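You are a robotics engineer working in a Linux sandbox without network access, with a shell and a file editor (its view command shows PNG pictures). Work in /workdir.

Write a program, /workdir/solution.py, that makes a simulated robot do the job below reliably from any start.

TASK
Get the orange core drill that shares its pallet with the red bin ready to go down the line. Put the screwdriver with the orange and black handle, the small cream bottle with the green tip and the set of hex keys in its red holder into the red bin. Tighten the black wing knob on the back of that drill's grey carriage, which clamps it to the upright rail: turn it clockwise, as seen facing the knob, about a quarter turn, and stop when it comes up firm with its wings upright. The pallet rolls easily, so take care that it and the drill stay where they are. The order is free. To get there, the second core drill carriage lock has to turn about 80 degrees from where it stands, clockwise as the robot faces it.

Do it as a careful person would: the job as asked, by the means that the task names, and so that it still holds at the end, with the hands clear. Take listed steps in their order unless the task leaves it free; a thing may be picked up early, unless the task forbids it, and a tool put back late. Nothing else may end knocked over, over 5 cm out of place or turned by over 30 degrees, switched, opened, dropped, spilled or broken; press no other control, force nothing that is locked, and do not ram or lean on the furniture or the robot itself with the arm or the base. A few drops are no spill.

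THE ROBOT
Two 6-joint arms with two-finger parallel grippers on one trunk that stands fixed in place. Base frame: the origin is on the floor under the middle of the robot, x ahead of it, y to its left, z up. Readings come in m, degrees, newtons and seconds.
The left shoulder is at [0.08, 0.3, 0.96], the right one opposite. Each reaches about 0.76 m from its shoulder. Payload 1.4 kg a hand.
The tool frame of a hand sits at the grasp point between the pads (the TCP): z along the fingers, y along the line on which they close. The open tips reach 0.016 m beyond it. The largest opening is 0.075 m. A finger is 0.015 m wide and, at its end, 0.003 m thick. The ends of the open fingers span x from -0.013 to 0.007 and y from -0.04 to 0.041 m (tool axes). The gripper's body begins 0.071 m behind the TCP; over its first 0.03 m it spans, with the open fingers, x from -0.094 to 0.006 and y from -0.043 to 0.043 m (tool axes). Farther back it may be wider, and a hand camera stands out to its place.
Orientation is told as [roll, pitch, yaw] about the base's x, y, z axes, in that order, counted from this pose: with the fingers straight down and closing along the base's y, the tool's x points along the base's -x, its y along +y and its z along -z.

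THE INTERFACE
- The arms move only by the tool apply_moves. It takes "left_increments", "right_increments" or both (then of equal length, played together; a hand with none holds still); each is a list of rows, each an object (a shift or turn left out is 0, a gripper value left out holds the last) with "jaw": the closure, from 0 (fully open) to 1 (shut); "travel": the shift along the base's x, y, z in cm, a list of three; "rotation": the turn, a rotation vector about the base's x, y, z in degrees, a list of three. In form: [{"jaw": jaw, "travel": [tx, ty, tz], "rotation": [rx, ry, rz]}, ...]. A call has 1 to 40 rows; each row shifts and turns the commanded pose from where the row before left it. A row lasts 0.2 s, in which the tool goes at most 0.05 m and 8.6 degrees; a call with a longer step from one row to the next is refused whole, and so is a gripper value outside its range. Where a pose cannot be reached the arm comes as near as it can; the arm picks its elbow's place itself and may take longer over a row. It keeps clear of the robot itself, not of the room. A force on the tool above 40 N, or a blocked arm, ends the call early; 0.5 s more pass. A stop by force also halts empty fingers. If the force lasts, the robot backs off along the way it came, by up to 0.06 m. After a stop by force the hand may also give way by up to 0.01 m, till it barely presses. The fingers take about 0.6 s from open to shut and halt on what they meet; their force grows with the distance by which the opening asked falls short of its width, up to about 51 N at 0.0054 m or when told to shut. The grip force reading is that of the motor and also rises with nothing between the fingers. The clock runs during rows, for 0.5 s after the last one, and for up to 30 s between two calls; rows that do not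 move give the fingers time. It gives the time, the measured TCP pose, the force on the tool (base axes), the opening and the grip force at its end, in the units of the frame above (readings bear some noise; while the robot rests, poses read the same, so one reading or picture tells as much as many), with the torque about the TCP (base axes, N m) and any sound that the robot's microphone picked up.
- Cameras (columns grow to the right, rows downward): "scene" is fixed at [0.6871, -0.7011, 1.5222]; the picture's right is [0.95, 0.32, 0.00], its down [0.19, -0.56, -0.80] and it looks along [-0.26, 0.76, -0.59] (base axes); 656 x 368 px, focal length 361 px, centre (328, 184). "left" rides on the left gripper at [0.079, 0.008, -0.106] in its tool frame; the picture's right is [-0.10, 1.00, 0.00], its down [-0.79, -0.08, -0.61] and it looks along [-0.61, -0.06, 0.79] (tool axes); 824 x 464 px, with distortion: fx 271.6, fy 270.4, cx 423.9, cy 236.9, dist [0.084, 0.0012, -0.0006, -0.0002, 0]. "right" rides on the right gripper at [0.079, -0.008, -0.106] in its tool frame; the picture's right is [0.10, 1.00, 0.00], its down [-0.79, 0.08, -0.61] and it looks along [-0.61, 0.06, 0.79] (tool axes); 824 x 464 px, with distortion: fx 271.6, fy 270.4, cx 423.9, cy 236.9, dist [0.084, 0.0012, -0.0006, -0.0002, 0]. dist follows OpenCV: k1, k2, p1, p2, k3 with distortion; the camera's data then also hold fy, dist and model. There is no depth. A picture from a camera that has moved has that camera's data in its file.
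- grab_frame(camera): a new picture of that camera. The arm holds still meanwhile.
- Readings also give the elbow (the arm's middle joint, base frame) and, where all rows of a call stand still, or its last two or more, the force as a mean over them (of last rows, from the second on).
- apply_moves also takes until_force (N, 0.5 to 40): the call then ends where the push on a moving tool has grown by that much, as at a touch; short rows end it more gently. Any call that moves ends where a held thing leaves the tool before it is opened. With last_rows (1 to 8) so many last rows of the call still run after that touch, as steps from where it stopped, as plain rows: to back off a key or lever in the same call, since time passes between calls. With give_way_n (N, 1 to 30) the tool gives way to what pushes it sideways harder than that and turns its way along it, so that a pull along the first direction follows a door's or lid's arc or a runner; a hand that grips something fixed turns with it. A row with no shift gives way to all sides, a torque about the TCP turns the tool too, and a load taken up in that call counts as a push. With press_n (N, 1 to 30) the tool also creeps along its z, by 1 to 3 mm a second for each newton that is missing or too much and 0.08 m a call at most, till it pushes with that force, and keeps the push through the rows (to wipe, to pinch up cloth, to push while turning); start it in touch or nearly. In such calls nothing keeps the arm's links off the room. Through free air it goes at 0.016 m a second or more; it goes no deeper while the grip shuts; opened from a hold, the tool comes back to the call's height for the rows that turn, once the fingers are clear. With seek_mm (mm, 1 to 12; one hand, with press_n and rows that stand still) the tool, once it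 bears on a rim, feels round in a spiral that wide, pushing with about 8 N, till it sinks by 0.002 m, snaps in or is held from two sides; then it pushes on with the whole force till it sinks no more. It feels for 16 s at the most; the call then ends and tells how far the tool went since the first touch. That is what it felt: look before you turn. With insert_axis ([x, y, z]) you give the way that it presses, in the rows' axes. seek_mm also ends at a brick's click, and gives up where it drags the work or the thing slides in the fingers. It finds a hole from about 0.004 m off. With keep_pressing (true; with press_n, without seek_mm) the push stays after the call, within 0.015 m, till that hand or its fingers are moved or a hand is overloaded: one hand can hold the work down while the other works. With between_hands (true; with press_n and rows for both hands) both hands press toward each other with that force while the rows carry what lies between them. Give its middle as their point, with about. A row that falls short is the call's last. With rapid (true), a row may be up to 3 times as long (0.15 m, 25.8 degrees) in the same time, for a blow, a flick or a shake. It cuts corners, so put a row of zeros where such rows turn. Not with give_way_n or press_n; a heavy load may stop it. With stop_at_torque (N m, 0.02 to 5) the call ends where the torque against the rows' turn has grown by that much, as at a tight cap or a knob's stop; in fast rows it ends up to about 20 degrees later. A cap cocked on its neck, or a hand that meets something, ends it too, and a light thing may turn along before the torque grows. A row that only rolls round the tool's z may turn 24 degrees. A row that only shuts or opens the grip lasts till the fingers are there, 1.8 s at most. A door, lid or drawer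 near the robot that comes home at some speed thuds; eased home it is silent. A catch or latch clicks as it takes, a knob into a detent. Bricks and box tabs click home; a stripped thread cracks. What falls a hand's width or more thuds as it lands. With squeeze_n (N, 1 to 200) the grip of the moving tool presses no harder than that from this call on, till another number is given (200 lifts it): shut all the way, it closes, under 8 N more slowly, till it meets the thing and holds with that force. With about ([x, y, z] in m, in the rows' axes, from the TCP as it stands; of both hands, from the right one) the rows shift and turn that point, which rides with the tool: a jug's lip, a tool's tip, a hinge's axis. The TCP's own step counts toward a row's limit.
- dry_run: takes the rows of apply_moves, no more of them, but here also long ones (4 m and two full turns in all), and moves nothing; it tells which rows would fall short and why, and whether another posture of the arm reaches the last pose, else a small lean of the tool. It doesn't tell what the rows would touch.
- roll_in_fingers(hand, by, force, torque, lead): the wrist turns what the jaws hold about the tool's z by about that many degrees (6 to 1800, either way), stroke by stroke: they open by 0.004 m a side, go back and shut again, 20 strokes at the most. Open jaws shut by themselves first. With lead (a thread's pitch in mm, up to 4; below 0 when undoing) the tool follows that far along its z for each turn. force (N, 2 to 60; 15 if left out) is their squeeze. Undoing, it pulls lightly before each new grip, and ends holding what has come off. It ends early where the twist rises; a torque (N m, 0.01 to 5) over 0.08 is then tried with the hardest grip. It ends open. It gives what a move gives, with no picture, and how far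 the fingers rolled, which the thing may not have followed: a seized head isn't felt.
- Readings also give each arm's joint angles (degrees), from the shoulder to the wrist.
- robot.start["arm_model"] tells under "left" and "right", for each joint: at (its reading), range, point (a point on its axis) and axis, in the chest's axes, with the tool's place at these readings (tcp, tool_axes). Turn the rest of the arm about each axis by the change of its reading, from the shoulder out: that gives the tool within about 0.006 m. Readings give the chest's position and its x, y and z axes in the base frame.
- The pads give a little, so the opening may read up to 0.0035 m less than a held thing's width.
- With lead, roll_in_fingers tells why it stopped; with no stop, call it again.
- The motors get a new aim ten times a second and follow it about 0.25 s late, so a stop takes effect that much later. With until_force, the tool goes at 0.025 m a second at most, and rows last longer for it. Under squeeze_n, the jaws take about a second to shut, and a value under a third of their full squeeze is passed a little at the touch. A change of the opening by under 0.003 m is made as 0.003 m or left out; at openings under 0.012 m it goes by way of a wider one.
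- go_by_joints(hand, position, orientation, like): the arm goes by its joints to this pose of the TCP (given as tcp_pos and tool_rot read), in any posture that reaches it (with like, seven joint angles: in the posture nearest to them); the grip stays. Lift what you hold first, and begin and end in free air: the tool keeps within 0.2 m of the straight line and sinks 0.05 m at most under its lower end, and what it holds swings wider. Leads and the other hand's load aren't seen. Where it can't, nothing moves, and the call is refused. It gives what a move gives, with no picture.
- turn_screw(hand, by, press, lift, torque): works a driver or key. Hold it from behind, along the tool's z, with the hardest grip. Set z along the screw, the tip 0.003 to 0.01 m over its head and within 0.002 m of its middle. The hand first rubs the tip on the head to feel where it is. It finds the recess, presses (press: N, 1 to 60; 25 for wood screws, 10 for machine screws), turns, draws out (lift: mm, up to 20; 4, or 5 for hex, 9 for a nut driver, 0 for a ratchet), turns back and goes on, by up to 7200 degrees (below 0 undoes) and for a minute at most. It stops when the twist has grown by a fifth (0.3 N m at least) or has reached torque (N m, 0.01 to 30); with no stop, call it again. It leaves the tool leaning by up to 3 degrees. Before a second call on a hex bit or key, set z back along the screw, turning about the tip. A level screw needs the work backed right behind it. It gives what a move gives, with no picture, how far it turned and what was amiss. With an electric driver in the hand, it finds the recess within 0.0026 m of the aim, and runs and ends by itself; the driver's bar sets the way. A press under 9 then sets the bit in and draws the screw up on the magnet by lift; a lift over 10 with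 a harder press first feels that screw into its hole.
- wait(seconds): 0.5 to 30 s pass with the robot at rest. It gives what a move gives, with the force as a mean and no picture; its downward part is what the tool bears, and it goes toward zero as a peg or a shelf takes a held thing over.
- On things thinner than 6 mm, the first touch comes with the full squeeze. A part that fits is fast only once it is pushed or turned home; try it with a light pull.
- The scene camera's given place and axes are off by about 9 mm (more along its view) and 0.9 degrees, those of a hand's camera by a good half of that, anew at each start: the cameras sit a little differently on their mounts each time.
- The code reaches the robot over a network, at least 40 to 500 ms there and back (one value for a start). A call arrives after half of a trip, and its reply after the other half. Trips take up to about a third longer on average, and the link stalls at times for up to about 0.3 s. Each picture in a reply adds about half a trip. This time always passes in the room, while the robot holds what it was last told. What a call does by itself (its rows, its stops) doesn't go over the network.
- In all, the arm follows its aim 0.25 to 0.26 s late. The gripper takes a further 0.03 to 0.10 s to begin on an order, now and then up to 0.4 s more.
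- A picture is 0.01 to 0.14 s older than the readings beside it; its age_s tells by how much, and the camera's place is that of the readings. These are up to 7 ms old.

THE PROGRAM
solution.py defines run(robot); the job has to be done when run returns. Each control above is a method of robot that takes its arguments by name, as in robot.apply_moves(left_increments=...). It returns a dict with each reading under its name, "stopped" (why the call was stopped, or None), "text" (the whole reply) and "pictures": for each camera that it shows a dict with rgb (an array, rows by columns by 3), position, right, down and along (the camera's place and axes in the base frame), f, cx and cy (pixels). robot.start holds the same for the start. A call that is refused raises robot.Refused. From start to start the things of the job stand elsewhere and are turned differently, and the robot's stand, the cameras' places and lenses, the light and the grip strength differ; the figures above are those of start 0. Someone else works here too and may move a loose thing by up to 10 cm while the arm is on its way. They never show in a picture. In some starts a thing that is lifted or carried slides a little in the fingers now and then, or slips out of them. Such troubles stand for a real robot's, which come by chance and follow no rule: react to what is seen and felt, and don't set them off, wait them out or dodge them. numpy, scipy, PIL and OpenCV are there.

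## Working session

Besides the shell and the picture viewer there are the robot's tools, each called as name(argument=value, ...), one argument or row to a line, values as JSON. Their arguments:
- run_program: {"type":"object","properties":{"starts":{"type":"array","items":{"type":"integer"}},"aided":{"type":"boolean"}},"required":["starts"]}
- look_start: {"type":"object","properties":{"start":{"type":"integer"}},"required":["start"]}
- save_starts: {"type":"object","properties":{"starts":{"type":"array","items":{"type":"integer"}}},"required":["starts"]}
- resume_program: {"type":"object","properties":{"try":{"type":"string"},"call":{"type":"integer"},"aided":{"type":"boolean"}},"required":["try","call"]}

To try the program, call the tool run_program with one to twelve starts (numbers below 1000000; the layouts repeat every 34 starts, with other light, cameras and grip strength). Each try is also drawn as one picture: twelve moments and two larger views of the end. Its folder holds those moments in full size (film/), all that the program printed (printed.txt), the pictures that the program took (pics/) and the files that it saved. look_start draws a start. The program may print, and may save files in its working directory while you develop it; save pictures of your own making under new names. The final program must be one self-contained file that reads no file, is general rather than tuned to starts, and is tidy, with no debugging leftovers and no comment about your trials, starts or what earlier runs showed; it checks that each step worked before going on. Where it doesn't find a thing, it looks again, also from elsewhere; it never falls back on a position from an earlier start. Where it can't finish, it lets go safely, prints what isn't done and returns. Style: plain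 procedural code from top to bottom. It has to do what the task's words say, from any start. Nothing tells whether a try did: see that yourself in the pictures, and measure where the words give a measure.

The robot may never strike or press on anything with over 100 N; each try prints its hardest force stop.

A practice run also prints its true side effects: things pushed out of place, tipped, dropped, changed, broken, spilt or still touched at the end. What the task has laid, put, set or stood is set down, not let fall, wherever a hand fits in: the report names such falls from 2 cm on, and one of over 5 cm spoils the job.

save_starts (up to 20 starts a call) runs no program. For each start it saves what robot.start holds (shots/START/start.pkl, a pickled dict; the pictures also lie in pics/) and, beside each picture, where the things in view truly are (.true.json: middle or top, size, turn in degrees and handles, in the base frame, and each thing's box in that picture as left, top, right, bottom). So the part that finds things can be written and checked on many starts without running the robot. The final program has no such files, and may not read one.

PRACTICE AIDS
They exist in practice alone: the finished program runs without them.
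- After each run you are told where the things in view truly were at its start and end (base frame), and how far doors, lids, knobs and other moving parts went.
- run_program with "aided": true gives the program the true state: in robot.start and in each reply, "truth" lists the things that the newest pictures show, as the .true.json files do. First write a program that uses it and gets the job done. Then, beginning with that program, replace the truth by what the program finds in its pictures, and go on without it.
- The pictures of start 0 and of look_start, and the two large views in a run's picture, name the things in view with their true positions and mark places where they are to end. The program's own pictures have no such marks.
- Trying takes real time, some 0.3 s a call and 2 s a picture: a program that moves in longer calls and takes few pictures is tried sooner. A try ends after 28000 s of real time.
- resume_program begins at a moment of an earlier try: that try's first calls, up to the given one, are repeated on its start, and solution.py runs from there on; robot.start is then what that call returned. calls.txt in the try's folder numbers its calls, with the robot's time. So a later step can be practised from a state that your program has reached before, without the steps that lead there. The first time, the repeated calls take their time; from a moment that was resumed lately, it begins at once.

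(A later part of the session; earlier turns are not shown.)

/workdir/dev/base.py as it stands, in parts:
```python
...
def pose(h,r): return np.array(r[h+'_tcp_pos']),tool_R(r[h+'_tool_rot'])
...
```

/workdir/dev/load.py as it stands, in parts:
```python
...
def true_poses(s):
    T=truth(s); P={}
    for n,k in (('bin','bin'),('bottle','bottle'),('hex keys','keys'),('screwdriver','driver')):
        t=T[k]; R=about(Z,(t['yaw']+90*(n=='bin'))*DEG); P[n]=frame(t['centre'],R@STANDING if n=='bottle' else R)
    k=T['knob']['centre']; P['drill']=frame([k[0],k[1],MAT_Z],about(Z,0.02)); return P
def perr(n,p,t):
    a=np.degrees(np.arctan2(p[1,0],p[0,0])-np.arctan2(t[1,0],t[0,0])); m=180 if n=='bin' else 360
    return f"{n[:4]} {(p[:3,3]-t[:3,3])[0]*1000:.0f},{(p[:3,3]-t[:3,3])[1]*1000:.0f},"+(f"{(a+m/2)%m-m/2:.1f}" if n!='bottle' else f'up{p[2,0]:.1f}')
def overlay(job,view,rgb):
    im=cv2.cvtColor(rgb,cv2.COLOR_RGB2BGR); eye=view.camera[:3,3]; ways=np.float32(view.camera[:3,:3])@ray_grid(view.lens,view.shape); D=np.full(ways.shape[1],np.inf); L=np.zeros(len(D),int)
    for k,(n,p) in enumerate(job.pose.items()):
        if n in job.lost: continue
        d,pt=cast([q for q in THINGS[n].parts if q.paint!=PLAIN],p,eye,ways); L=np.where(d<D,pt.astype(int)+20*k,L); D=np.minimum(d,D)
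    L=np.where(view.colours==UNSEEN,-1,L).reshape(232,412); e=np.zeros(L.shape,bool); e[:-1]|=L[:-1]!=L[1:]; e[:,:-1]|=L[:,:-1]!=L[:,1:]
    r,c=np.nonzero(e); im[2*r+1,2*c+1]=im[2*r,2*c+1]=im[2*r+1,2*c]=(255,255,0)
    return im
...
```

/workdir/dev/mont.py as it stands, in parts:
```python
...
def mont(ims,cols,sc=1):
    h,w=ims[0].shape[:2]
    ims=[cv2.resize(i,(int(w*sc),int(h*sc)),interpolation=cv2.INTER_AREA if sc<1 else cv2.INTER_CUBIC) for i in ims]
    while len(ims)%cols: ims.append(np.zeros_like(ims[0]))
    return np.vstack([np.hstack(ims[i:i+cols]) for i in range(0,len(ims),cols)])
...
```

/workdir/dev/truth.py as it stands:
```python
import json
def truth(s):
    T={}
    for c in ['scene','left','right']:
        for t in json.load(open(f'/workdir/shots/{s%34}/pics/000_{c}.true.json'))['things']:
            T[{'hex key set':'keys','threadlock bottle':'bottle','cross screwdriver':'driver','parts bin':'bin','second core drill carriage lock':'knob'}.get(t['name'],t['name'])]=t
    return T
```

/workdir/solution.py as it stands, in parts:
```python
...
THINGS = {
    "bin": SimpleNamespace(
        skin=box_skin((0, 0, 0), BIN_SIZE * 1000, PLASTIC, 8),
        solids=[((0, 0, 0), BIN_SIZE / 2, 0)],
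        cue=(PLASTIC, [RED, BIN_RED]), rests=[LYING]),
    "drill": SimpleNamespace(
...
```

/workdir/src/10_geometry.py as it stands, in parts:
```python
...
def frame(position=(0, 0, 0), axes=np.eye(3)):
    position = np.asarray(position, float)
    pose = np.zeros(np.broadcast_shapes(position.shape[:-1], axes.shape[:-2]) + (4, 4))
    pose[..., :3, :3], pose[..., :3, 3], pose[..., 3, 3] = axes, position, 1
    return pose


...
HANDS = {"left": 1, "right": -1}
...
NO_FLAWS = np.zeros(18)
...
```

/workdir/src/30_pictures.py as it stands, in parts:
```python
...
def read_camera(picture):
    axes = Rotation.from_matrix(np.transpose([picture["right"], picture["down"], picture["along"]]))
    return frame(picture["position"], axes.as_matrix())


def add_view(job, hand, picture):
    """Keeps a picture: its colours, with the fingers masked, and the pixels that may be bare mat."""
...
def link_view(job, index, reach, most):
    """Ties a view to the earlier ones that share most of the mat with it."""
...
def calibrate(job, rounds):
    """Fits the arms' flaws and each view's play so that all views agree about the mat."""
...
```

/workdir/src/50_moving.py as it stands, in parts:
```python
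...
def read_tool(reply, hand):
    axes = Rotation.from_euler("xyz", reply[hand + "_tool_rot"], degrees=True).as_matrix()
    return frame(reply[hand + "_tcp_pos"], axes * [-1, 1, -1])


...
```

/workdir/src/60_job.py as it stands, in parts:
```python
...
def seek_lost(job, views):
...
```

```bash
cd /workdir; cat src/50_moving.py src/60_job.py
```

```text
# ---------------------------------------------------------------- moving and looking

# How far each joint stays behind its aim, by friction.
FRICTION = np.array([0.28, 0.85, 0.4, 0.25, 0.35, 0.33]) * DEG


class Setback(Exception):
    """A step didn't work; the job goes on from a fresh look."""


def read_tool(reply, hand):
    axes = Rotation.from_euler("xyz", reply[hand + "_tool_rot"], degrees=True).as_matrix()
    return frame(reply[hand + "_tcp_pos"], axes * [-1, 1, -1])


def note_readings(job, reply):
    for hand in HANDS:
        job.joints[hand] = joints_for(hand, NO_FLAWS, read_tool(reply, hand))
        job.opening[hand] = reply[hand + "_grip_width"]
    if job.held:
        job.pose[job.held] = tool_now(job, job.holder) @ job.grip


def send(job, hand, rows, **options):
    """Runs rows on one arm; why they were stopped, or None."""
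    reply = job.robot.apply_moves(**{hand + "_increments": rows}, **options)
    note_readings(job, reply)
    if reply["stopped"]:
        job.aim[hand] = job.joints[hand]
    return reply["stopped"]


def rows_along(hand, aims, pace):
    """Even rows along a line of joint aims, and the aim at the end of each."""
    dense = np.vstack([np.linspace(a, b, 12, endpoint=False) for a, b in zip(aims, aims[1:])] + [aims[-1]])
    tools = tool_pose(hand, NO_FLAWS, dense)
    steps = difference(tools[1:], tools[:-1])
    lengths = np.maximum(norm(steps[:, :3], axis=1) / 0.042, norm(steps[:, 3:], axis=1) / (7.5 * DEG))
    along = np.r_[0, np.cumsum(lengths + 1e-9)]
    marks = np.linspace(0, along[-1], int(along[-1] / pace) + 2)
    ends = np.transpose([np.interp(marks, along, joint) for joint in dense.T])
    tools = tool_pose(hand, NO_FLAWS, ends)
    return [{"travel": (100 * step[:3]).tolist(), "rotation": (step[3:] / DEG).tolist()}
            for step in difference(tools[1:], tools[:-1])], ends[1:]


def drive(job, hand, path, pace=1.0, friction=FRICTION, **options):
    """Leads an arm through joint waypoints, aiming ahead by the friction; why it was stopped, or None."""
    aims, last = [job.aim[hand]], job.joints[hand]
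    for joints in path:
        lead = np.where(np.abs(joints - last) > 0.08 * DEG, friction * np.sign(joints - last), aims[-1] - last)
        aims += [last + lead, joints + lead]
        last = joints
    rows, ends = rows_along(hand, aims, pace)
    for first in range(0, len(rows), 39):
        job.aim[hand] = ends[first:first + 39][-1]
        stopped = send(job, hand, rows[first:first + 39] + [{}], **options)
        if stopped:
            return stopped
    return None


def move(job, hand, path, pace=1.0):
    stopped = drive(job, hand, path, pace)
    if stopped:
        raise Setback(f"the {hand} arm was stopped: {stopped}")


def line_to(job, hand, tool):
    """Joint waypoints that take the tool straight to a pose, as far as the joints allow."""
    start = tool_now(job, hand)
    step = difference(tool, start)
    shares = np.linspace(0, 1, int(norm(step[:3]) / 0.02 + norm(step[3:]) / 0.15) + 2)[1:]
    path = joints_for(hand, job.flaws[hand], nudged(start, np.outer(shares, step)))
    return np.clip(path, LOWEST - DEG, HIGHEST + DEG)


def glide(job, hand, tool, pace=0.4, corrections=0):
    """Moves the tool straight to a pose, and then makes up for what it falls short."""
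    path = line_to(job, hand, tool)
    move(job, hand, path, pace)
    for _ in range(corrections):
        error = difference(tool, tool_now(job, hand))
        if norm(error[:3]) + 0.1 * norm(error[3:]) < 0.0022:
            break
        lead = (job.aim[hand] - job.joints[hand]) * np.sign(path[-1] - job.joints[hand])
        drive(job, hand, path[-1:], pace, np.clip(lead, 0.8 * FRICTION, 1.8 * FRICTION))


def way_clearance(job, hand, joints, boxes):
    """How near the arm and what it holds come to the solids."""
    room = arm_clearance(job, hand, joints, job.opening[hand], boxes)
    if job.held and job.holder == hand:
        load = placed(tool_pose(hand, job.flaws[hand], joints) @ job.grip, OUTLINE[job.held])
        room = np.minimum(room, np.minimum(distance(load, boxes), load[..., 2] - MAT_Z).min(-1))
    return room


def travel(job, hand, goal):
    """Takes an arm to these joints by the shortest of some ways that keep well clear of everything."""
    start, boxes = job.joints[hand], obstacles(job, hand) + [WHERE_THINGS_MAY_BE] * bool(job.lost - {"knob"})
    if np.abs(goal - start).max() < 1.5 * DEG:
        return
    ends = way_clearance(job, hand, np.array([start, goal]), boxes)
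    bends = np.array([start + (goal - start) * share for share in (1 / 3, 2 / 3)])
    best, spread = None, np.array([15, 15, 15, 15, 12, 20]) * DEG
    for count in (1, 120, 120, 120, 120):
        detours = rng.normal(size=(count, 2, 6)) * 0.7 + rng.normal(size=(count, 1, 6)) * 0.7
        detours *= spread * rng.random((count, 1, 1)) * (np.arange(count) > 0)[:, None, None]
        vias = np.clip(bends + detours, LOWEST + 3 * DEG, HIGHEST - 3 * DEG)
        corners = np.concatenate([np.tile(start, (count, 1, 1)), vias, np.tile(goal, (count, 1, 1))], 1)
        joints = np.linspace(corners[:, :-1], corners[:, 1:], 10, axis=2)
        lengths = norm(np.diff(corners, axis=1) * [1, 1, 1, 0.6, 0.5, 0.3], axis=2)
        room = way_clearance(job, hand, joints, boxes)
        costs = (lengths * (1 + np.mean((np.maximum(0.04 - room, 0) / 0.01)**2, 2))).sum(1)
        costs += 1e3 * np.maximum(min(0.015, ends.min() - 0.001) - room.min((1, 2)), 0)
        best = costs.argmin()
        bends = vias[best]
        if room[best].min() > 0.04:
            break
    if room[best].min() < min(0.004, ends.min() - 0.004):
        raise Setback(f"the {hand} arm has no clear way")
    move(job, hand, [*bends, goal], 0.8 if job.held else 1.0)


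def park(job, hand):
    travel(job, hand, mirrored(hand, PARKED))


def set_opening(job, hand, opening, squeeze=200):
    if opening == 0 or abs(opening - job.opening[hand]) > 0.003:
        send(job, hand, [{"jaw": float(np.clip(1 - opening / FULL_OPENING, 0, 1))}], squeeze_n=squeeze)


def snap(job, hand):
    return add_view(job, hand, job.robot.grab_frame(camera=hand)["pictures"][hand])


def look(job, hand):
    """Takes a picture, and brings the calibration and all loose things up to date with it."""
    view = snap(job, hand)
    link_view(job, len(job.views) - 1, 8, 6)
    calibrate(job, 2)
    if job.held:
        job.pose[job.held] = tool_now(job, job.holder) @ job.grip
    for name in ("bin", *TO_PUT_AWAY[::-1]):
        if name in job.lost:
            search(job, name, [view])
        else:
            follow(job, name, view)
    if job.held:
        job.grip = inv(tool_now(job, job.holder)) @ job.pose[job.held]
    return view
# ---------------------------------------------------------------- getting to know the pallet

# Joint angles for views of the pallet from many sides, all short of the drill and above the things.
SURVEY = ((-15, 18, 88, 77, -9, 69), (-34, 29, 61, 63, -31, 39), (-38, 35, 54, 66, -1, 82),
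          (-27, 30, 81, 74, 1, -51), (-21, 19, 70, 63, 9, -84), (-10, 13, 120, -17, 38, -79),
          (-3, 9, 145, -40, 25, -75))


def begin(robot):
    """All that is known about the job, as it stands at the start."""
    job = SimpleNamespace(
        robot=robot, joints={}, opening={}, mount={}, fit={}, flaws={}, calibrated=False, views=[],
        pose={}, witnesses={}, lost=set(THINGS), held=None, holder=None, grip=None,
        relays=dict.fromkeys(TO_PUT_AWAY, 0))
    note_readings(job, robot.start)
    job.aim = dict(job.joints)
    for hand in HANDS:
        picture = robot.start["pictures"][hand]
        job.mount[hand] = inv(read_tool(robot.start, hand)) @ read_camera(picture)
        job.fit[hand], job.flaws[hand] = NO_FLAWS, NO_FLAWS
        add_view(job, hand, picture)
    return job


def survey(job):
    """Looks over the pallet with both hands, calibrates the arms, and finds the things."""
    move(job, "right", [mirrored("right", PARKED)])
    for hand in HANDS:
        set_opening(job, hand, 0, 20)
        for degrees in SURVEY:
            travel(job, hand, mirrored(hand, degrees))
            snap(job, hand)
        park(job, hand)
    for reach in (20, 5):
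        for index in range(len(job.views)):
            link_view(job, index, reach, 8)
        calibrate(job, 5)
    job.calibrated = True
    seek_lost(job, job.views)


def seek_lost(job, views):
    for name in ("bin", "drill", "knob", *TO_PUT_AWAY[::-1]):
        guide = {"bin": None, "knob": "drill"}.get(name, "bin")
        if name in job.lost and guide not in job.lost:
            usable = [view for view in views if name != "knob" or faces_knob(job, view)]
            if usable and search(job, name, usable) and name == "knob":
                job.pose["drill"][:2, 3] = job.pose["knob"][:2, 3]


def faces_knob(job, view):
    return unit(job.pose["drill"][:3, 3] + KNOB_HEIGHT * Z - view.camera[:3, 3])[0] > 0.7


def look_around(job):
    """Looks for what is lost from one new place after another."""
    views = []
    for hand in HANDS:
        if job.lost:
            park(job, other_hand(hand))
            set_opening(job, hand, 0, 20)
        for degrees in SURVEY[::-1]:
            if job.lost:
                travel(job, hand, mirrored(hand, degrees + rng.uniform(-3, 3, 6)))
                views.append(look(job, hand))
                seek_lost(job, views)


# ---------------------------------------------------------------- putting things away

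def rise(job, hand, pace=0.5):
    glide(job, hand, raised(tool_now(job, hand), HOVER), pace)


def look_for_changes(job, hand):
    """Looks again, and gives the step up if something has been moved or is gone."""
    before, lost = dict(job.pose), set(job.lost)
    look(job, hand)
    for name in before.keys() - lost - {job.held}:
        if name in job.lost or displacement(name, job.pose[name], before[name]) > 0.015:
            raise Setback(f"the {name} is no longer where it was")


def check_hold(job):
    if job.opening[job.holder] < 0.015:
        raise Setback(f"the {job.held} has slipped out")


def pick_up(job, plan):
    name, hand = plan.name, plan.hand
    park(job, other_hand(hand))
    set_opening(job, hand, plan.opening)
    travel(job, hand, joints_for(hand, job.flaws[hand], raised(job.pose[name] @ inv(plan.grip), HOVER)))
    for height in (0.04, 0.0):
        look_for_changes(job, hand)
        glide(job, hand, raised(job.pose[name] @ inv(plan.grip), height), 0.35, 2 * (height == 0))
    look_for_changes(job, hand)
    if norm((tool_now(job, hand) @ plan.grip - job.pose[name])[:3, 3]) > 0.003:
        glide(job, hand, job.pose[name] @ inv(plan.grip), 0.2, 1)
    set_opening(job, hand, 0, THINGS[name].squeeze)
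    if abs(job.opening[hand] - plan.width) > 0.008:
        set_opening(job, hand, plan.opening)
        job.lost.add(name)
        raise Setback(f"the fingers missed the {name}")
    job.held, job.holder, job.grip = name, hand, seated(inv(tool_now(job, hand)) @ job.pose[name])
    job.taken_from = tool_now(job, hand) @ job.grip
    rise(job, hand)
    check_hold(job)


def carry(job, plan):
    hand = plan.hand
    for _ in range(5):
        travel(job, hand, joints_for(hand, job.flaws[hand], raised(plan.spot @ inv(job.grip), HOVER)))
        check_hold(job)
        look(job, hand)
        if "bin" in job.lost:
            raise Setback("the bin is no longer where it was")
        plan = plan_set_down(job, plan)
        if norm((raised(plan.spot @ inv(job.grip), HOVER) - tool_now(job, hand))[:3, 3]) < 0.02:
            return plan
    return plan


def set_down(job, plan):
    name, hand = plan.name, plan.hand
    glide(job, hand, raised(plan.spot @ inv(job.grip), 0.075), 0.35, 2)
    glide(job, hand, plan.spot @ inv(job.grip), 0.25, 1)
    check_hold(job)
    let_go(job)
    job.relays[name] += not plan.into_bin
    look(job, hand)


def let_go(job):
    name, hand = job.held, job.holder
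    job.held, job.witnesses[name] = None, []
    set_opening(job, hand, job.opening[hand] + 2 * RELEASE_GAP + 0.001)
    rise(job, hand, 0.4)


def recover(job):
    """Gets the hands free and clear of the pallet after a setback."""
    if job.held and job.opening[job.holder] < 0.015:
        job.lost.add(job.held)
        job.held = None
    for hand in HANDS:
        tool = tool_now(job, hand)
        if tool[2, 3] < MAT_Z + 0.15:
            drive(job, hand, line_to(job, hand, raised(tool, MAT_Z + 0.155 - tool[2, 3])), 0.4)


def still_out(job):
    return [name for name in TO_PUT_AWAY if "bin" in job.lost or not in_bin(job, name)]


def put_things_away(job):
    plan = None
    for _ in range(25):
        try:
            if not job.held:
                look_around(job)
                if job.lost & {"bin", "drill"}:
                    continue
                plan = plan_next(job, [name for name in still_out(job) if name not in job.lost])
                if plan is None:
                    return
                pick_up(job, plan)
            set_down(job, carry(job, plan))
        except Setback as setback:
            print(f"Trying again: {setback}.")
            recover(job)


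def run(robot):
    job = begin(robot)
    survey(job)
    put_things_away(job)
    for hand in HANDS:
        park(job, hand)
    for name in still_out(job):
        print(f"Not done: the {name} isn't in the bin.")
```

```bash
cd /workdir; cat dev/hook.py dev/load.py dev/v1.py dev/plantest.py dev/build.sh
```

```text
# ================================================================ DEV HOOK
import pickle, time, traceback, copy
_L = open('log.txt', 'w'); _T0 = time.time(); _TR = {}; _J = [None]; _RGB = []; _NOW = [0]
np.set_printoptions(precision=1, suppress=True, linewidth=200)
_NAMES = {'hex key set': 'hex keys', 'threadlock bottle': 'bottle', 'cross screwdriver': 'screwdriver', 'parts bin': 'bin', 'second core drill carriage lock': 'knob'}
def _log(*a): print(f'[{_NOW[0]:5.0f}]', *a, file=_L, flush=True)
class _Robot:
    def __init__(s, r): s.r = r; s.start = r.start; s.Refused = r.Refused; s.n = 0; s._truth(r.start)
    def _truth(s, rep):
        _NOW[0] = rep.get('time_s', _NOW[0]) or _NOW[0]
        for t in rep.get('truth') or []:
            n = _NAMES.get(t['name'])
            if n:
                old = _TR.get(n); _TR[n] = t
                if old and n != getattr(_J[0], 'held', None) and (norm(np.subtract(old['centre'], t['centre'])) > 0.0025 or abs(old.get('now', 0) - t.get('now', 0)) > 0.5):
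                    _log('   TRUTH moved', n, np.subtract(t['centre'], old['centre']) * 1000, 'tilt', t.get('tilt'), t.get('now', ''))
    def __getattr__(s, k):
        def f(**kw):
            rep = getattr(s.r, k)(**kw); s.n += 1; s._truth(rep); s.last = rep
            if rep.get('stopped'): _log('   STOPPED', rep['stopped'])
            snd = [l for l in rep.get('text', '').split('\n') if 'sound' in l.lower() or 'heard' in l.lower()]
            if snd: _log('   ', snd)
            if k == 'grab_frame': _RGB.append(next(iter(rep['pictures'].values()))['rgb'])
            return rep
        return f
def _err(job, n):
    p = job.pose.get(n)
    if p is None or n in job.lost: return f'{n[:4]} LOST'
    yaw = np.degrees(np.arctan2(p[1, 0], p[0, 0])); t = _TR.get(n)
    if n == 'knob': yaw = np.degrees(np.arctan2(p[2, 1], p[1, 1]))
    if t is None: return f'{n[:4]} @{p[0,3]*1e3:.0f},{p[1,3]*1e3:.0f},{p[2,3]*1e3:.0f} {yaw:.0f}'
    e = (p[:3, 3] - t['centre']) * 1000
    a = yaw - (t['now'] - 90) if n == 'knob' else (yaw - t['yaw'] - 90 * (n == 'bin') + 90) % 180 - 90
    return f'{n[:4]} {e[0]:.0f},{e[1]:.0f},{e[2]:.0f}' + (f' {a:.1f}' if abs(p[2, 0]) < .7 else '')
def _overlay(job, view, rgb):
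    im = cv2.cvtColor(rgb, cv2.COLOR_RGB2BGR)
    col = {PLASTIC: (255, 255, 0), HOLDER: (255, 0, 255), KEYS: (0, 0, 0), HANDLE: (255, 0, 0), RUBBER: (0, 255, 255), STEEL: (0, 0, 255), CREAM: (255, 0, 0), NOZZLE: (255, 0, 255), CASTING: (0, 0, 255), BLACK: (0, 255, 0)}
    for n, p in job.pose.items():
        if n in job.lost: continue
        sk = THINGS[n].skin; sk = sk[~hidden(view.camera[:3, 3], placed(p, sk[:, :3]), in_the_way(job, n))]
        (r, c), w = sample_skin(view, sk, p); ok = (w > 0) & (r > 0) & (c > 0) & (r < 465) & (c < 825)
        for a, b, k in zip(r[ok], c[ok], sk[ok, 6]):
            if view.colours[a - 1, b - 1] != UNSEEN: im[a - 1:a + 1, b - 1:b + 1] = col[int(k)]
    return im
def _wrap(name, after=None, before=None):
    f = globals()[name]
    def g(*a, **k):
        if before: before(*a, **k)
        r = f(*a, **k)
        if after: after(r, *a, **k)
        return r
    globals()[name] = g
def _state(job): return ' | '.join(_err(job, n) for n in THINGS if n != 'drill')
def _after_look(view, job, hand, *a):
    i = len(job.views) - 1
    _log(f'look {i} {hand} links {len(view.links)} play {np.abs(view.play).max():.1f}:', _state(job), f'grip {job.grip[:3,3]*1000}' if job.held else '')
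    cv2.imwrite(f'look{i:03d}.jpg', _overlay(job, view, _RGB[-1]), [1, 88])
def _after_survey(r, job):
    _log('survey', [len(v.links) for v in job.views], _state(job), 'drill yaw', np.degrees(job.pose['drill'][1, 0]).round(1) if 'drill' in job.pose else None)
    for h in HANDS: _log('  fit', h, job.fit[h])
    cv2.imwrite('survey.jpg', np.vstack([np.hstack([_overlay(job, job.views[i + 2], _RGB[i]) for i in row]) for row in ((1, 4), (5, 8), (11, 12))]), [1, 85])
def _after_plan(p, job, *a):
    if p is None: return _log('PLAN none')
    tool = p.spot @ inv(p.grip)
    _log(f'PLAN call {job.robot.n} {p.name} {p.hand} bin={p.into_bin} cost {p.cost:.1f} tilt {np.degrees(np.arctan2(-tool[2,0],-tool[2,2])):.0f} open {p.opening*1000:.0f} spot', p.spot[:3, 3] * 1000, f'drop {(p.spot[2,3]+extent(p.name,p.spot[:3,:3])[0][2]-MAT_Z)*1000:.0f}')
def _after_glide(r, job, hand, tool, *a, **k):
    e = difference(tool_now(job, hand), tool); _log('  glide', hand, tool[:3, 3] * 1000, 'err', e[:3] * 1000, f'{np.degrees(norm(e[3:])):.1f}', 'F', job.robot.last.get(hand + '_ft_force'), f'w {job.opening[hand]*1000:.1f}')
_wrap('begin', lambda job, *a: _J.__setitem__(0, job)); _wrap('look', _after_look); _wrap('survey', _after_survey)
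_wrap('plan_next', _after_plan); _wrap('plan_set_down', _after_plan); _wrap('glide', _after_glide)
_wrap('set_opening', lambda r, job, hand, o, *a: _log(f'  jaw {hand} {o*1000:.0f} -> {job.opening[hand]*1000:.1f}'))
_wrap('search', lambda r, job, n, views: _log('  search', n, len(views), r) if job.calibrated and (r or len(views) > 1 or n not in job.lost) else None)
_wrap('recover', before=lambda job: _log('SETBACK call', job.robot.n, traceback.format_exc().strip().split('\n')[-1]))
_run = run
def run(robot):
    try:
        _run(_Robot(robot))
    except Exception:
        _log(traceback.format_exc()); print(traceback.format_exc()[-600:])
    job = _J[0]; _log('END', _state(job), f'real {time.time()-_T0:.0f} cpu {time.process_time():.0f} views {len(job.views)}')
    job.robot = None
    for v in job.views: v.texture = v.bare = None; v.shade = np.float16(v.shade)
    import gzip; pickle.dump(job, gzip.open('job.pkl.gz', 'wb', 1))
import sys,time,glob,pickle,os; sys.path.insert(0,'/workdir/dev')
for f in sorted(glob.glob('/workdir/src/*.py')): exec(compile(open(f).read(),f,'exec'))
from truth import truth
from mont import mont
np.set_printoptions(precision=2,suppress=True,linewidth=170)
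def true_poses(s):
    T=truth(s); P={}
    for n,k in (('bin','bin'),('bottle','bottle'),('hex keys','keys'),('screwdriver','driver')):
        t=T[k]; R=about(Z,(t['yaw']+90*(n=='bin'))*DEG); P[n]=frame(t['centre'],R@STANDING if n=='bottle' else R)
    k=T['knob']['centre']; P['drill']=frame([k[0],k[1],MAT_Z],about(Z,0.02)); return P
def perr(n,p,t):
    a=np.degrees(np.arctan2(p[1,0],p[0,0])-np.arctan2(t[1,0],t[0,0])); m=180 if n=='bin' else 360
    return f"{n[:4]} {(p[:3,3]-t[:3,3])[0]*1000:.0f},{(p[:3,3]-t[:3,3])[1]*1000:.0f},"+(f"{(a+m/2)%m-m/2:.1f}" if n!='bottle' else f'up{p[2,0]:.1f}')
def overlay(job,view,rgb):
    im=cv2.cvtColor(rgb,cv2.COLOR_RGB2BGR); eye=view.camera[:3,3]; ways=np.float32(view.camera[:3,:3])@ray_grid(view.lens,view.shape); D=np.full(ways.shape[1],np.inf); L=np.zeros(len(D),int)
    for k,(n,p) in enumerate(job.pose.items()):
        if n in job.lost: continue
        d,pt=cast([q for q in THINGS[n].parts if q.paint!=PLAIN],p,eye,ways); L=np.where(d<D,pt.astype(int)+20*k,L); D=np.minimum(d,D)
    L=np.where(view.colours==UNSEEN,-1,L).reshape(232,412); e=np.zeros(L.shape,bool); e[:-1]|=L[:-1]!=L[1:]; e[:,:-1]|=L[:,:-1]!=L[:,1:]
    r,c=np.nonzero(e); im[2*r+1,2*c+1]=im[2*r,2*c+1]=im[2*r+1,2*c]=(255,255,0)
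    return im
def load_job(run):
    import gzip,json
    job=pickle.load(gzip.open(f'/workdir/runs/{run}/job.pkl.gz')); files=sorted(glob.glob(f'/workdir/runs/{run}/pics/*_left.png')+glob.glob(f'/workdir/runs/{run}/pics/*_right.png'))
    pics=[dict(json.load(open(f[:-3]+'json')),rgb=cv2.imread(f)[...,::-1].copy()) for f in files]
    return job,pics
exec(open('/workdir/dev/load.py').read())
def read_tool(r,h): return frame(r[h+'_tcp_pos'],Rotation.from_euler('xyz',r[h+'_tool_rot'],degrees=True).as_matrix()@np.diag([-1,1,-1.]))
for s in eval(sys.argv[1]):
    log=pickle.load(open(f'runs/006_start{s}/log.pkl','rb')); st=log[0]; t=time.time()
    job=SimpleNamespace(calibrated=False,views=[],pose={},lost=set(),witnesses={},fit={h:np.zeros(18) for h in HANDS},flaws={h:NO_FLAWS for h in HANDS},mount={h:inv(read_tool(st,h))@read_camera(st['pictures'][h]) for h in HANDS},opening={h:.075 for h in HANDS})
    rgbs=[]
    for h in HANDS: add_view(job,h,st['pictures'][h]); rgbs.append(st['pictures'][h]['rgb'])
    for r in log[1:7]+log[20:26]:
        h=r['hand']; job.opening[h]=r[h+'_grip_width']; add_view(job,h,r['pictures'][h]); rgbs.append(r['pictures'][h]['rgb'])
    for reach in (20,5):
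        for i in range(len(job.views)): link_view(job,i,reach,8)
        calibrate(job,5); print(reach,[len(v.links) for v in job.views],round(time.time()-t,1))
    for h in HANDS: print(job.fit[h])
    T=true_poses(s)
    for n in THINGS:
        search(job,n,job.views); print(n in job.lost or perr(n,job.pose[n],T[n]),round(time.time()-t,1),end=' | ')
    print()
    cv2.imwrite(f'out/v{s}.png',mont([overlay(job,job.views[i],rgbs[i]) for i in (2,4,6,8,10,12)],2))
    pickle.dump((job,rgbs),open(f'out/job{s}.pkl','wb'))
import sys,time; sys.path.insert(0,'dev')
for f in ('10_geometry','20_things','40_planning'): exec(compile(open(f'src/{f}.py').read(),f,'exec'))
from truth import truth
def true_poses(s):
    T=truth(s); P={}
    for n,k in (('bin','bin'),('bottle','bottle'),('hex keys','keys'),('screwdriver','driver')):
        t=T[k]; R=about(Z,(t['yaw']+90*(n=='bin'))*DEG); P[n]=frame(t['centre'],R@STANDING if n=='bottle' else R)
    k=T['knob']['centre']; P['drill']=frame([k[0],k[1],MAT_Z],about(Z,0.02)); return P
def describe(job,p):
    tool=job.pose[p.name]@inv(p.grip); t2=p.spot@inv(seated(p.grip)); tilt=np.degrees(np.arctan2(-tool[2,0],-tool[2,2]))
    drop=p.spot[2,3]+extent(p.name,p.spot[:3,:3])[0][2]-MAT_Z
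    return f"{p.name[:3]}{p.hand[0].upper()}>{'BIN' if p.into_bin else 'mat'} c{p.cost:.0f} t{tilt:.0f}"+(f' drop{drop*1000:.0f}' if drop>0.007 else '')
if __name__=='__main__':
  for s in eval(sys.argv[1]):
    job=SimpleNamespace(pose=true_poses(s),lost=set(),held=None,flaws={h:NO_FLAWS for h in HANDS},joints={h:PARKED*[HANDS[h],1,1,1,1,1] for h in HANDS},relays={n:0 for n in TO_PUT_AWAY})
    o=[]; t=time.time()
    for k in range(10):
        todo=[n for n in TO_PUT_AWAY if not in_bin(job,n)]
        if not todo: break
        p=plan_next(job,todo)
        if p is None: o.append('STUCK'); break
        o.append(describe(job,p)); job.pose[p.name]=p.spot; job.relays[p.name]+=not p.into_bin
    print(s,f'{time.time()-t:.0f}s',' | '.join(o),flush=True)
#!/bin/bash
cd /workdir; python - "$@" <<'P'
import glob,sys
s='\n\n\n'.join(open(f).read().strip('\n') for f in sorted(glob.glob('src/*.py')))+'\n'
if sys.argv[1:]: s+=''.join(open(f'dev/{a}.py').read() for a in sys.argv[1:])
open('solution.py','w').write(s); compile(s,'s','exec'); print(len(s.split('\n')),'lines')
P
```

```bash
cd /workdir; cat dev/truth.py dev/mont.py; cat runs/008_start2/log.txt | cut -c1-220 | head -150
```

```text
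import json
def truth(s):
    T={}
    for c in ['scene','left','right']:
        for t in json.load(open(f'/workdir/shots/{s%34}/pics/000_{c}.true.json'))['things']:
            T[{'hex key set':'keys','threadlock bottle':'bottle','cross screwdriver':'driver','parts bin':'bin','second core drill carriage lock':'knob'}.get(t['name'],t['name'])]=t
    return T
import cv2,numpy as np,sys
def mont(ims,cols,sc=1):
    h,w=ims[0].shape[:2]
    ims=[cv2.resize(i,(int(w*sc),int(h*sc)),interpolation=cv2.INTER_AREA if sc<1 else cv2.INTER_CUBIC) for i in ims]
    while len(ims)%cols: ims.append(np.zeros_like(ims[0]))
    return np.vstack([np.hstack(ims[i:i+cols]) for i in range(0,len(ims),cols)])
if __name__=='__main__':
    out,cols,sc=sys.argv[1],int(sys.argv[2]),float(sys.argv[3])
    ims=[]
    for f in sys.argv[4:]:
        im=cv2.imread(f); 
        if ims: im=cv2.resize(im,ims[0].shape[1::-1])
        cv2.putText(im,f.replace('/pics/','/').replace('runs/','')[-40:],(5,20),0,0.6,(0,255,255),2)
        ims.append(im)
    cv2.imwrite(out,mont(ims,cols,sc))
[    6]   jaw left 0 -> 0.0
[   36]   jaw right 0 -> 0.0
[   61]   search bin 16 True
[   61]   search drill 16 True
[   61]   search knob 15 True
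[   61]   search bottle 16 True
[   61]   search hex keys 16 True
[   61]   search screwdriver 16 True
[   61] survey [0, 0, 1, 2, 4, 5, 5, 6, 5, 8, 7, 5, 5, 8, 8, 8] bin -5,-3,0 0.1 | bott -6,-3,0 | hex  -8,-3,0 0.2 | scre -8,-4,1 1.0 | knob -9,-3,-2 1.0 drill yaw 1.4
[   61]   fit left [-0.1  0.4  0.4 -0.1  0.3 -0.4  0.6  1.1 -0.6  0.2 -0.5 -0.3 -0.6  0.2  0.7  0.5 -0.8  0.1]
[   61]   fit right [-0.5  0.   1.1  0.6 -0.2 -1.5  0.4 -0.2 -0.3  1.8 -0.7 -0.3  0.6 -0.2  0.1 -0.  -0.6 -0.1]
[   61] PLAN call 33 screwdriver right bin=False cost 17.3 tilt 16 open 64 spot [ 542.4 -189.9  737.4] drop 2
[   85]   jaw right 64 -> 64.4
[   87] look 16 right links 6 play 0.5: bin -5,-3,0 0.1 | bott -6,-3,0 | hex  -8,-3,0 0.2 | scre -6,-4,1 2.2 | knob -9,-3,-2 1.0 
[   89]   glide right [ 556.4 -268.9  780. ] err [-1.6  0.3 -2. ] 0.5 F [3.7, -0.1, 1.9] w 64.4
[   89] look 17 right links 6 play 0.3: bin -5,-3,0 0.1 | bott -6,-3,0 | hex  -8,-3,0 0.2 | scre -6,-4,1 1.0 | knob -9,-3,-2 1.0 
[   92]   glide right [ 555.5 -269.   740. ] err [-0.1 -0.3 -1.2] 0.3 F [3.2, 1.7, 0.7] w 64.4
[   92] look 18 right links 6 play 0.3: bin -5,-3,0 0.1 | bott -6,-3,0 | hex  -8,-3,0 0.2 | scre -6,-3,1 1.8 | knob -9,-3,-2 1.0 
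[   95]   jaw right 0 -> 32.8
[   97]   glide right [ 554.4 -269.2  826.9] err [-3.  -0.1 -4.8] 0.8 F [-3.7, 0.4, -3.1] w 32.8
[   99] look 19 right links 6 play 1.2: bin -5,-3,0 -0.9 | bott -6,-3,0 | hex  -8,-3,0 0.2 | scre -5,-4,-1 0.9 | knob -9,-3,-2 1.0 grip [ 50.4   1.4 -10.6]
[   99] PLAN call 45 screwdriver right bin=False cost 17.3 tilt 16 open 64 spot [ 541.  -191.3  737.4] drop 2
[  102]   glide right [ 541.5 -242.8  813.9] err [ 0.7 -0.5  0.9] 0.3 F [-0.9, -0.2, -2.9] w 32.8
[  106]   glide right [ 541.4 -242.8  738.9] err [-3.9  0.8 -1.9] 0.8 F [-4.9, -1.4, 1.1] w 32.8
[  107]    TRUTH moved screwdriver [ 0.  1. -3.] tilt 0 
[  107]   jaw right 46 -> 46.0
[  109]   glide right [ 538.9 -241.8  827.1] err [-0.9  0.  -1.3] 0.4 F [0.0, -0.2, -1.4] w 46.0
[  109] look 20 right links 6 play 0.9: bin -5,-3,0 -0.9 | bott -6,-3,0 | hex  -8,-3,0 0.2 | scre -6,-4,1 0.5 | knob -9,-3,-2 1.0 
[  109] PLAN call 52 screwdriver right bin=False cost 18.1 tilt 19 open 64 spot [ 619.2 -213.9  737.4] drop 1
[  111]   jaw right 64 -> 64.0
[  117] look 21 right links 6 play 1.3: bin -5,-4,0 -2.2 | bott -6,-3,0 | hex  -7,-3,0 -0.4 | scre -6,-5,1 -0.9 | knob -9,-3,-2 1.0 
[  120]   glide right [ 537.1 -251.1  779.6] err [-2.  -0.3 -1.7] 0.5 F [-4.2, 0.8, 1.2] w 64.0
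[  120] look 22 right links 6 play 1.3: bin -5,-4,0 -2.2 | bott -6,-2,0 | hex  -7,-3,0 -0.1 | scre -6,-5,1 -0.4 | knob -9,-3,-2 1.0 
[  124]   glide right [ 537.2 -251.4  739.6] err [ 0.  -0.5 -0.8] 0.1 F [-2.8, 0.3, -0.1] w 64.0
[  124] look 23 right links 6 play 0.7: bin -5,-4,0 -2.2 | bott -6,-2,0 | hex  -7,-3,0 -0.1 | scre -6,-5,1 -0.5 | knob -9,-3,-2 1.0 
[  126]   jaw right 0 -> 33.1
[  128]   glide right [ 538.1 -251.8  828.1] err [-1.6 -1.3 -5. ] 0.5 F [0.1, 1.2, -3.1] w 33.1
[  132] look 24 right links 6 play 1.2: bin -5,-4,0 -2.2 | bott -6,-2,0 | hex  -5,-3,0 -0.3 | scre -15,-2,-2 -0.3 | knob -9,-3,-2 1.0 grip [-49.2   0.2  22.5]
[  132] PLAN call 64 screwdriver right bin=False cost 18.1 tilt 19 open 64 spot [ 619.  -214.   737.4] drop 2
[  137]   glide right [ 566.3 -201.9  812.2] err [0.2 0.3 2. ] 0.2 F [-0.9, -0.1, -2.1] w 33.1
[  141]   glide right [ 566.2 -201.9  737.2] err [-6.5 -0.8 -1. ] 1.2 F [-6.6, -1.7, 3.7] w 32.8
[  142]    TRUTH moved screwdriver [ 1.  0. -4.] tilt 0 
[  142]   jaw right 46 -> 46.0
[  144]   glide right [ 563.9 -202.6  825.5] err [-1.5 -1.6 -1. ] 0.3 F [-0.4, -0.3, -1.8] w 46.0
[  144] look 25 right links 6 play 0.7: bin -5,-4,0 -2.2 | bott -6,-2,0 | hex  -5,-3,0 -0.5 | scre -7,-3,0 -1.0 | knob -9,-3,-1 1.0 
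[  144] PLAN call 72 screwdriver right bin=True cost 7.9 tilt 40 open 46 spot [555.3 142.6 740.4] drop 5
[  144]   jaw right 46 -> 46.0
[  147]   search hex keys 1 True
[  147] look 26 right links 6 play 0.7: bin -5,-4,0 -2.2 | bott -6,-2,0 | hex  39,14,0 -55.0 | scre -7,-3,0 -0.6 | knob -9,-3,-1 1.0 
[  147] SETBACK call 74 <run_path>.Setback: the hex keys is no longer where it was
[  150] PLAN call 75 screwdriver right bin=True cost 9.5 tilt 38 open 54 spot [555.4 141.7 740.4] drop 5
[  151]   jaw right 54 -> 53.8
[  152] look 27 right links 6 play 1.0: bin -5,-4,0 -2.2 | bott -6,-2,0 | hex  33,12,0 -52.0 | scre -9,-3,0 -0.4 | knob -9,-3,-1 1.0 
[  155]   glide right [ 578.7 -205.9  780.3] err [-1.9 -0.7 -1.4] 0.7 F [0.2, 0.5, 1.6] w 53.8
[  155] look 28 right links 6 play 0.6: bin -5,-4,0 -2.2 | bott -6,-2,0 | hex  33,12,0 -51.8 | scre -8,-3,0 -0.8 | knob -9,-3,-1 1.0 
[  160]   glide right [ 580.  -205.9  740.3] err [-2.5  0.8 -2.2] 0.3 F [-3.8, -1.2, 2.0] w 53.8
[  160] look 29 right links 6 play 1.3: bin -5,-4,0 -2.2 | bott -6,-2,0 | hex  28,12,0 -47.4 | scre -9,-2,0 -0.6 | knob -9,-3,-1 1.0 
[  163]   glide right [ 578.9 -205.5  740.3] err [-0.9 -1.4 -0.1] 0.4 F [5.0, 0.8, -2.0] w 53.8
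[  165]   jaw right 0 -> 32.0
[  167]   glide right [ 576.9 -207.5  829.8] err [-4.7 -1.  -5.1] 1.5 F [0.4, -0.4, -3.8] w 32.0
[  171]   search hex keys 1 True
[  171] look 30 right links 0 play 0.0: bin -2,0,0 -0.4 | bott -6,-2,0 | hex  -6,1,0 1.6 | scre -13,-5,11 -0.4 | knob -9,-3,-1 1.0 grip [-33.   -0.5  20.5]
[  171] PLAN call 90 screwdriver right bin=True cost 9.5 tilt 38 open 54 spot [555.4 141.7 740.4] drop 5
[  176]   glide right [520.  125.7 813.3] err [-3.1 -3.8 -4. ] 1.5 F [0.2, 1.1, -2.0] w 32.0
[  180]    TRUTH moved bin [2. 2. 0.] tilt 0 
[  180]    TRUTH moved bottle [0. 3. 0.] tilt 0 
[  180]   glide right [520.  125.6 738.3] err [-1.  -1.   6.9] 0.4 F [6.1, 7.4, 4.2] w 32.0
[  181]   jaw right 45 -> 44.9
[  184]   glide right [521.4 127.  834.4] err [-16.3 -17.9 -40. ] 6.5 F [-3.3, -3.7, 0.2] w 44.9
[  184]   search hex keys 1 True
[  184] look 31 right links 0 play 0.0: bin 1,4,0 -0.4 | bott -43,8,0 | hex  1,3,0 -0.9 | scre -11,-4,8 -0.7 | knob -10,-4,-1 1.0 
[  184] PLAN call 98 hex keys left bin=True cost 22.8 tilt 48 open 58 spot [583.1 135.5 754.5] drop 21
[  192]   jaw left 58 -> 58.5
[  196]   search hex keys 1 True
[  196] look 32 left links 6 play 0.9: bin 1,4,0 -0.4 | bott -43,8,0 | hex  -9,-2,0 1.6 | scre -11,-4,8 -0.7 | knob -10,-4,-1 1.0 
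[  199]   glide left [610.9 -13.1 779. ] err [-1.9 -0.2 -1.1] 0.2 F [-4.8, 4.1, 3.5] w 58.5
[  199] look 33 left links 1 play 0.5: bin 1,4,0 -0.4 | bott -43,8,0 | hex  -5,-4,0 -0.3 | scre -11,-4,8 -0.7 | knob -10,-4,-1 1.0 
[  203]   glide left [615.5 -15.  739.1] err [ 0.  -1.5 -1.2] 0.6 F [-7.7, 4.5, 4.0] w 58.5
[  203] look 34 left links 0 play 0.0: bin 1,4,0 -0.4 | bott -43,8,0 | hex  -4,-6,0 -1.9 | scre -11,-4,8 -0.7 | knob -10,-4,-1 1.0 
[  205]    TRUTH moved hex keys [-2. -2.  0.] tilt 1 
[  205]   jaw left 0 -> 35.9
[  207]   glide left [615.8 -17.7 828.8] err [ -7.8   4.5 -19.6] 2.6 F [0.1, 0.4, -4.8] w 35.9
[  212]   search bottle 1 False
[  212] look 35 left links 0 play 0.0: bin -21,29,0 -27.5 | bott -61,-12,0 | hex  -5,2,20 0.1 | scre -5,-1,3 1.6 | knob -10,-4,-1 1.0 grip [ 10.3   1.7 -32.9]
[  212] PLAN call 112 hex keys left bin=True cost 22.8 tilt 48 open 58 spot [502.2 191.6 772.5] drop 38
[  216]   search bin 1 True
[  216] look 36 left links 2 play 0.5: bin -6,-4,0 0.5 | bott -61,-12,0 | hex  -5,-8,20 0.3 | scre -8,-4,0 2.0 | knob -10,-4,-1 1.0 grip [ 11.3   2.  -34.2]
[  216] PLAN call 114 hex keys left bin=True cost 22.8 tilt 48 open 58 spot [502.2 191.6 772.5] drop 38
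[  221]   glide left [501.2 176.5 814.5] err [-0.9 -0.8 -2.8] 0.4 F [5.7, -2.0, -2.5] w 35.9
[  224]    TRUTH moved bin [1. 4. 0.] tilt 0 
[  224]    TRUTH moved bottle [1. 4. 0.] tilt 0 
[  224]    TRUTH moved screwdriver [1. 4. 0.] tilt 0 
[  224]    TRUTH moved knob [0. 4. 0.] tilt None 90.0
[  226]   glide left [503.9 177.  739.5] err [  8.9 -12.5  23.6] 3.1 F [-3.7, -2.8, 11.0] w 35.9
[  227]   jaw left 49 -> 48.8
[  229]   glide left [504.7 169.7 836.1] err [ 0.5  6.4 -0.4] 0.7 F [-1.2, 0.3, -1.9] w 48.8
[  229]   search hex keys 1 True
[  229] look 37 left links 5 play 1.7: bin -7,-7,0 0.6 | bott -62,-16,0 | hex  -9,-24,-41 30.2 | scre -7,-9,-6 2.3 | knob -10,-8,-1 1.0 
[  229] PLAN call 122 bottle left bin=True cost 1.5 tilt 38 open 60 spot [610.7 113.6 787. ] drop 5
[  231]   jaw left 60 -> 59.7
[  235]   search bottle 1 True
[  235] look 38 left links 6 play 1.0: bin -4,-9,0 -0.4 | bott -3,-6,0 | hex  -9,-24,-41 30.2 | scre -7,-9,-6 2.3 | knob -10,-8,-1 1.0 
[  235] SETBACK call 125 <run_path>.Setback: the bottle is no longer where it was
[  235] PLAN call 125 bottle left bin=True cost 1.3 tilt 36 open 70 spot [598.5 110.8 787. ] drop 5
[  237]   jaw left 70 -> 69.8
[  239] look 39 left links 6 play 1.8: bin -40,-8,0 -0.6 | bott -8,-5,0 | hex  -9,-24,-41 30.2 | scre -7,-9,-6 2.3 | knob -10,-8,-1 1.0 
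[  239] SETBACK call 128 <run_path>.Setback: the bin is no longer where it was
[  239] PLAN call 128 screwdriver left bin=True cost 31.6 tilt 14 open 64 spot [521.9 138.9 774.4] drop 38
[  242]   jaw left 64 -> 63.6
[  245]   search hex keys 1 True
[  245]   search screwdriver 1 True
[  245] look 40 left links 6 play 1.2: bin -5,-6,0 -0.7 | bott -8,-5,0 | hex  8,12,-16 -23.1 | scre -2,-2,-11 0.2 | knob -10,-8,-1 1.0 
[  245] SETBACK call 131 <run_path>.Setback: the screwdriver is no longer where it was
[  248] PLAN call 132 hex keys left bin=True cost 11.6 tilt 28 open 53 spot [604.1 136.1 748.5] drop 12
[  250]   jaw left 53 -> 52.6
[  255]   search hex keys 1 True
[  255]   search screwdriver 1 True
[  255] look 41 left links 4 play 1.2: bin -4,-7,0 1.2 | bott -7,-5,0 | hex  -26,-29,-41 -12.9 | scre -6,-11,-8 0.1 | knob -10,-8,-1 1.0 
[  255] SETBACK call 135 <run_path>.Setback: the hex keys is no longer where it was
[  257] PLAN call 136 bottle left bin=True cost 1.4 tilt 38 open 60 spot [614.1 121.6 787. ] drop 5
[  258]   jaw left 60 -> 59.7
[  262] look 42 left links 6 play 1.1: bin -85,13,0 -17.5 | bott -7,-5,0 | hex  -26,-29,-41 -12.9 | scre -6,-11,-8 0.1 | knob -10,-8,-1 1.0 
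[  262] SETBACK call 139 <run_path>.Setback: the bin is no longer where it was
[  262] PLAN call 139 bottle left bin=True cost 1.1 tilt 30 open 70 spot [428.4 163.8 787. ] drop 5
[  264]   jaw left 70 -> 69.8
[  266] look 43 left links 6 play 1.3: bin -85,13,0 -17.5 | bott -6,-6,0 | hex  -26,-29,-41 -12.9 | scre -6,-11,-8 0.1 | knob -10,-8,-1 1.0 
[  268]   glide left [488.2 -10.5 827. ] err [-1.3  1.1 -2.4] 0.8 F [-0.1, 1.0, 2.1] w 69.8
[  268] look 44 left links 6 play 0.9: bin -85,13,0 -17.5 | bott -5,-6,0 | hex  -26,-29,-41 -12.9 | scre -6,-11,-8 0.1 | knob -10,-8,-1 1.0 
[  273]   glide left [488.4 -10.9 787. ] err [ 0.2  1.2 -0.9] 0.2 F [-1.8, 1.2, -2.0] w 69.8
[  273] look 45 left links 6 play 1.1: bin -85,13,0 -17.5 | bott -3,-8,0 | hex  -26,-29,-41 -12.9 | scre -6,-11,-8 0.1 | knob -10,-8,-1 1.0 
[  276]   glide left [491.2 -12.8 787. ] err [ 0.9 -0.  -0.2] 0.3 F [0.0, 0.1, 1.6] w 69.8
[  278]   jaw left 0 -> 37.1
[  280]   glide left [492.1 -12.7 876.7] err [-1.4  1.  -4.9] 0.8 F [-5.9, 3.7, -3.5] w 37.1
[  283]   search bin 1 True
[  283] look 46 left links 6 play 1.9: bin -1,-5,0 1.9 | bott 1,-7,-7 | hex  -26,-29,-41 -12.9 | scre -6,-11,-8 0.1 | knob -10,-8,-1 1.0 grip [ 3.  -0.1 11.3]
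[  283] PLAN call 154 bottle left bin=True cost 1.1 tilt 30 open 70 spot [534.4 167.1 787. ] drop 5
[  287]   search screwdriver 1 False
[  287] look 47 left links 6 play 1.4: bin -2,-4,0 -0.2 | bott 1,-6,-7 | hex  -26,-29,-41 -12.9 | scre -0,-10,-10 -8.7 | knob -10,-8,-1 1.0 grip [ 1.8 -0.2 12.4]
[  287] PLAN call 156 bottle left bin=True cost 1.1 tilt 30 open 70 spot [590.1 116.2 787. ] drop 5
[  291] look 48 left links 6 play 1.8: bin 16,-7,0 2.7 | bott 4,-6,-8 | hex  -26,-29,-41 -12.9 | scre -0,-10,-10 -8.7 | knob -10,-8,-1 1.0 grip [-0.4 -0.2 14. ]
[  291] PLAN call 158 bottle left bin=True cost 1.1 tilt 30 open 70 spot [596.6 110.3 787. ] drop 4
[  295]   glide left [589.1 111.1 873.9] err [-2.6  0.2 -2.5] 0.6 F [0.8, -0.2, -1.7] w 37.1
[  300]   glide left [589.2 111.5 798.9] err [-1.9  0.6 -1.4] 0.6 F [-2.9, 0.5, -1.1] w 37.1
[  301]    TRUTH moved bottle [ 1.  2. -6.] tilt 0 
[  301]   jaw left 50 -> 49.9
[  303]   glide left [589.6 110.2 888.5] err [-0.2  0.2 -0.9] 0.3 F [2.8, -1.2, -1.8] w 49.9
[  303] look 49 left links 6 play 1.7: bin 17,-11,0 8.1 | bott -4,-7,-3 | hex  -26,-29,-41 -12.9 | scre -0,-10,-10 -8.7 | knob -10,-8,-1 1.0 
[  303] PLAN call 166 screwdriver left bin=False cost 57.3 tilt 31 open 64 spot [ 575.3 -102.9  737.5] drop 1
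[  305]   jaw left 64 -> 64.0
[  307]   search hex keys 1 True
```

```bash
cd /workdir; cat > dev/v1.py <<'E'
exec(open('/workdir/dev/load.py').read())
for s in eval(sys.argv[1]):
    log=pickle.load(open(f'runs/006_start{s}/log.pkl','rb')); st=log[0]; t=time.time()
    job=SimpleNamespace(calibrated=False,views=[],pose={},lost=set(THINGS),held=None,fit={h:np.zeros(18) for h in HANDS},flaws={h:NO_FLAWS for h in HANDS},mount={h:inv(read_tool(st,h))@read_camera(st['pictures'][h]) for h in HANDS},opening={h:.075 for h in HANDS})
    rgbs=[]
    for h in HANDS: add_view(job,h,st['pictures'][h]); rgbs.append(st['pictures'][h]['rgb'])
    for r in log[1:7]+log[20:26]:
        h=r['hand']; job.opening[h]=r[h+'_grip_width']; add_view(job,h,r['pictures'][h]); rgbs.append(r['pictures'][h]['rgb'])
    for reach in (20,5):
        for i in range(len(job.views)): link_view(job,i,reach,8)
        calibrate(job,5); print(reach,[len(v.links) for v in job.views],round(time.time()-t,1))
    T=true_poses(s); T['knob']=frame(truth(s)['knob']['centre'])
    _s=search
    def search(job,n,views):
        t0=time.time(); r=_s(job,n,views); print(r and perr(n,job.pose[n],T[n]),round(time.time()-t0,1),end=' | '); return r
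    seek_lost(job,job.views); search=_s
    print()
    cv2.imwrite(f'out/v{s}.png',mont([overlay(job,job.views[i],rgbs[i]) for i in (2,4,6,8,10,12)],2))
E
OMP_NUM_THREADS=1 python dev/v1.py '[2,10,12]'
```

```text
20 [0, 0, 1, 3, 4, 4, 5, 5, 6, 7, 4, 7, 7, 6] 2.3
5 [0, 0, 2, 3, 4, 4, 6, 5, 7, 7, 4, 8, 7, 7] 3.7
bin -6,-1,0.6 1.7 | dril 21,-8,-0.1 1.7 | knob -7,0,1.1 0.4 | bott -6,-3,up1.0 1.7 | hex  -5,-3,0.9 1.6 | scre -6,-3,0.3 2.0 | 
20 [0, 0, 1, 3, 4, 3, 6, 6, 6, 5, 4, 6, 8, 5] 2.0
5 [0, 1, 2, 3, 4, 3, 6, 6, 7, 7, 7, 7, 8, 7] 3.2
bin 4,3,0.1 1.7 | dril 23,6,-0.5 1.6 | knob 3,8,0.7 0.4 | bott 4,3,up1.0 1.9 | hex  3,4,-1.7 1.7 | scre 1,5,-4.1 2.3 | 
20 [0, 0, 0, 1, 3, 2, 5, 1, 3, 5, 3, 6, 7, 6] 2.0
5 [0, 0, 0, 2, 3, 3, 5, 5, 5, 7, 5, 7, 8, 7] 2.8
bin -10,-4,-0.2 1.7 | dril 7,0,-2.3 1.7 | knob 16,22,-1.2 0.4 | bott -11,-3,up1.0 1.7 | hex  -11,-2,0.0 1.6 | scre -14,-3,1.4 2.0 | 
```

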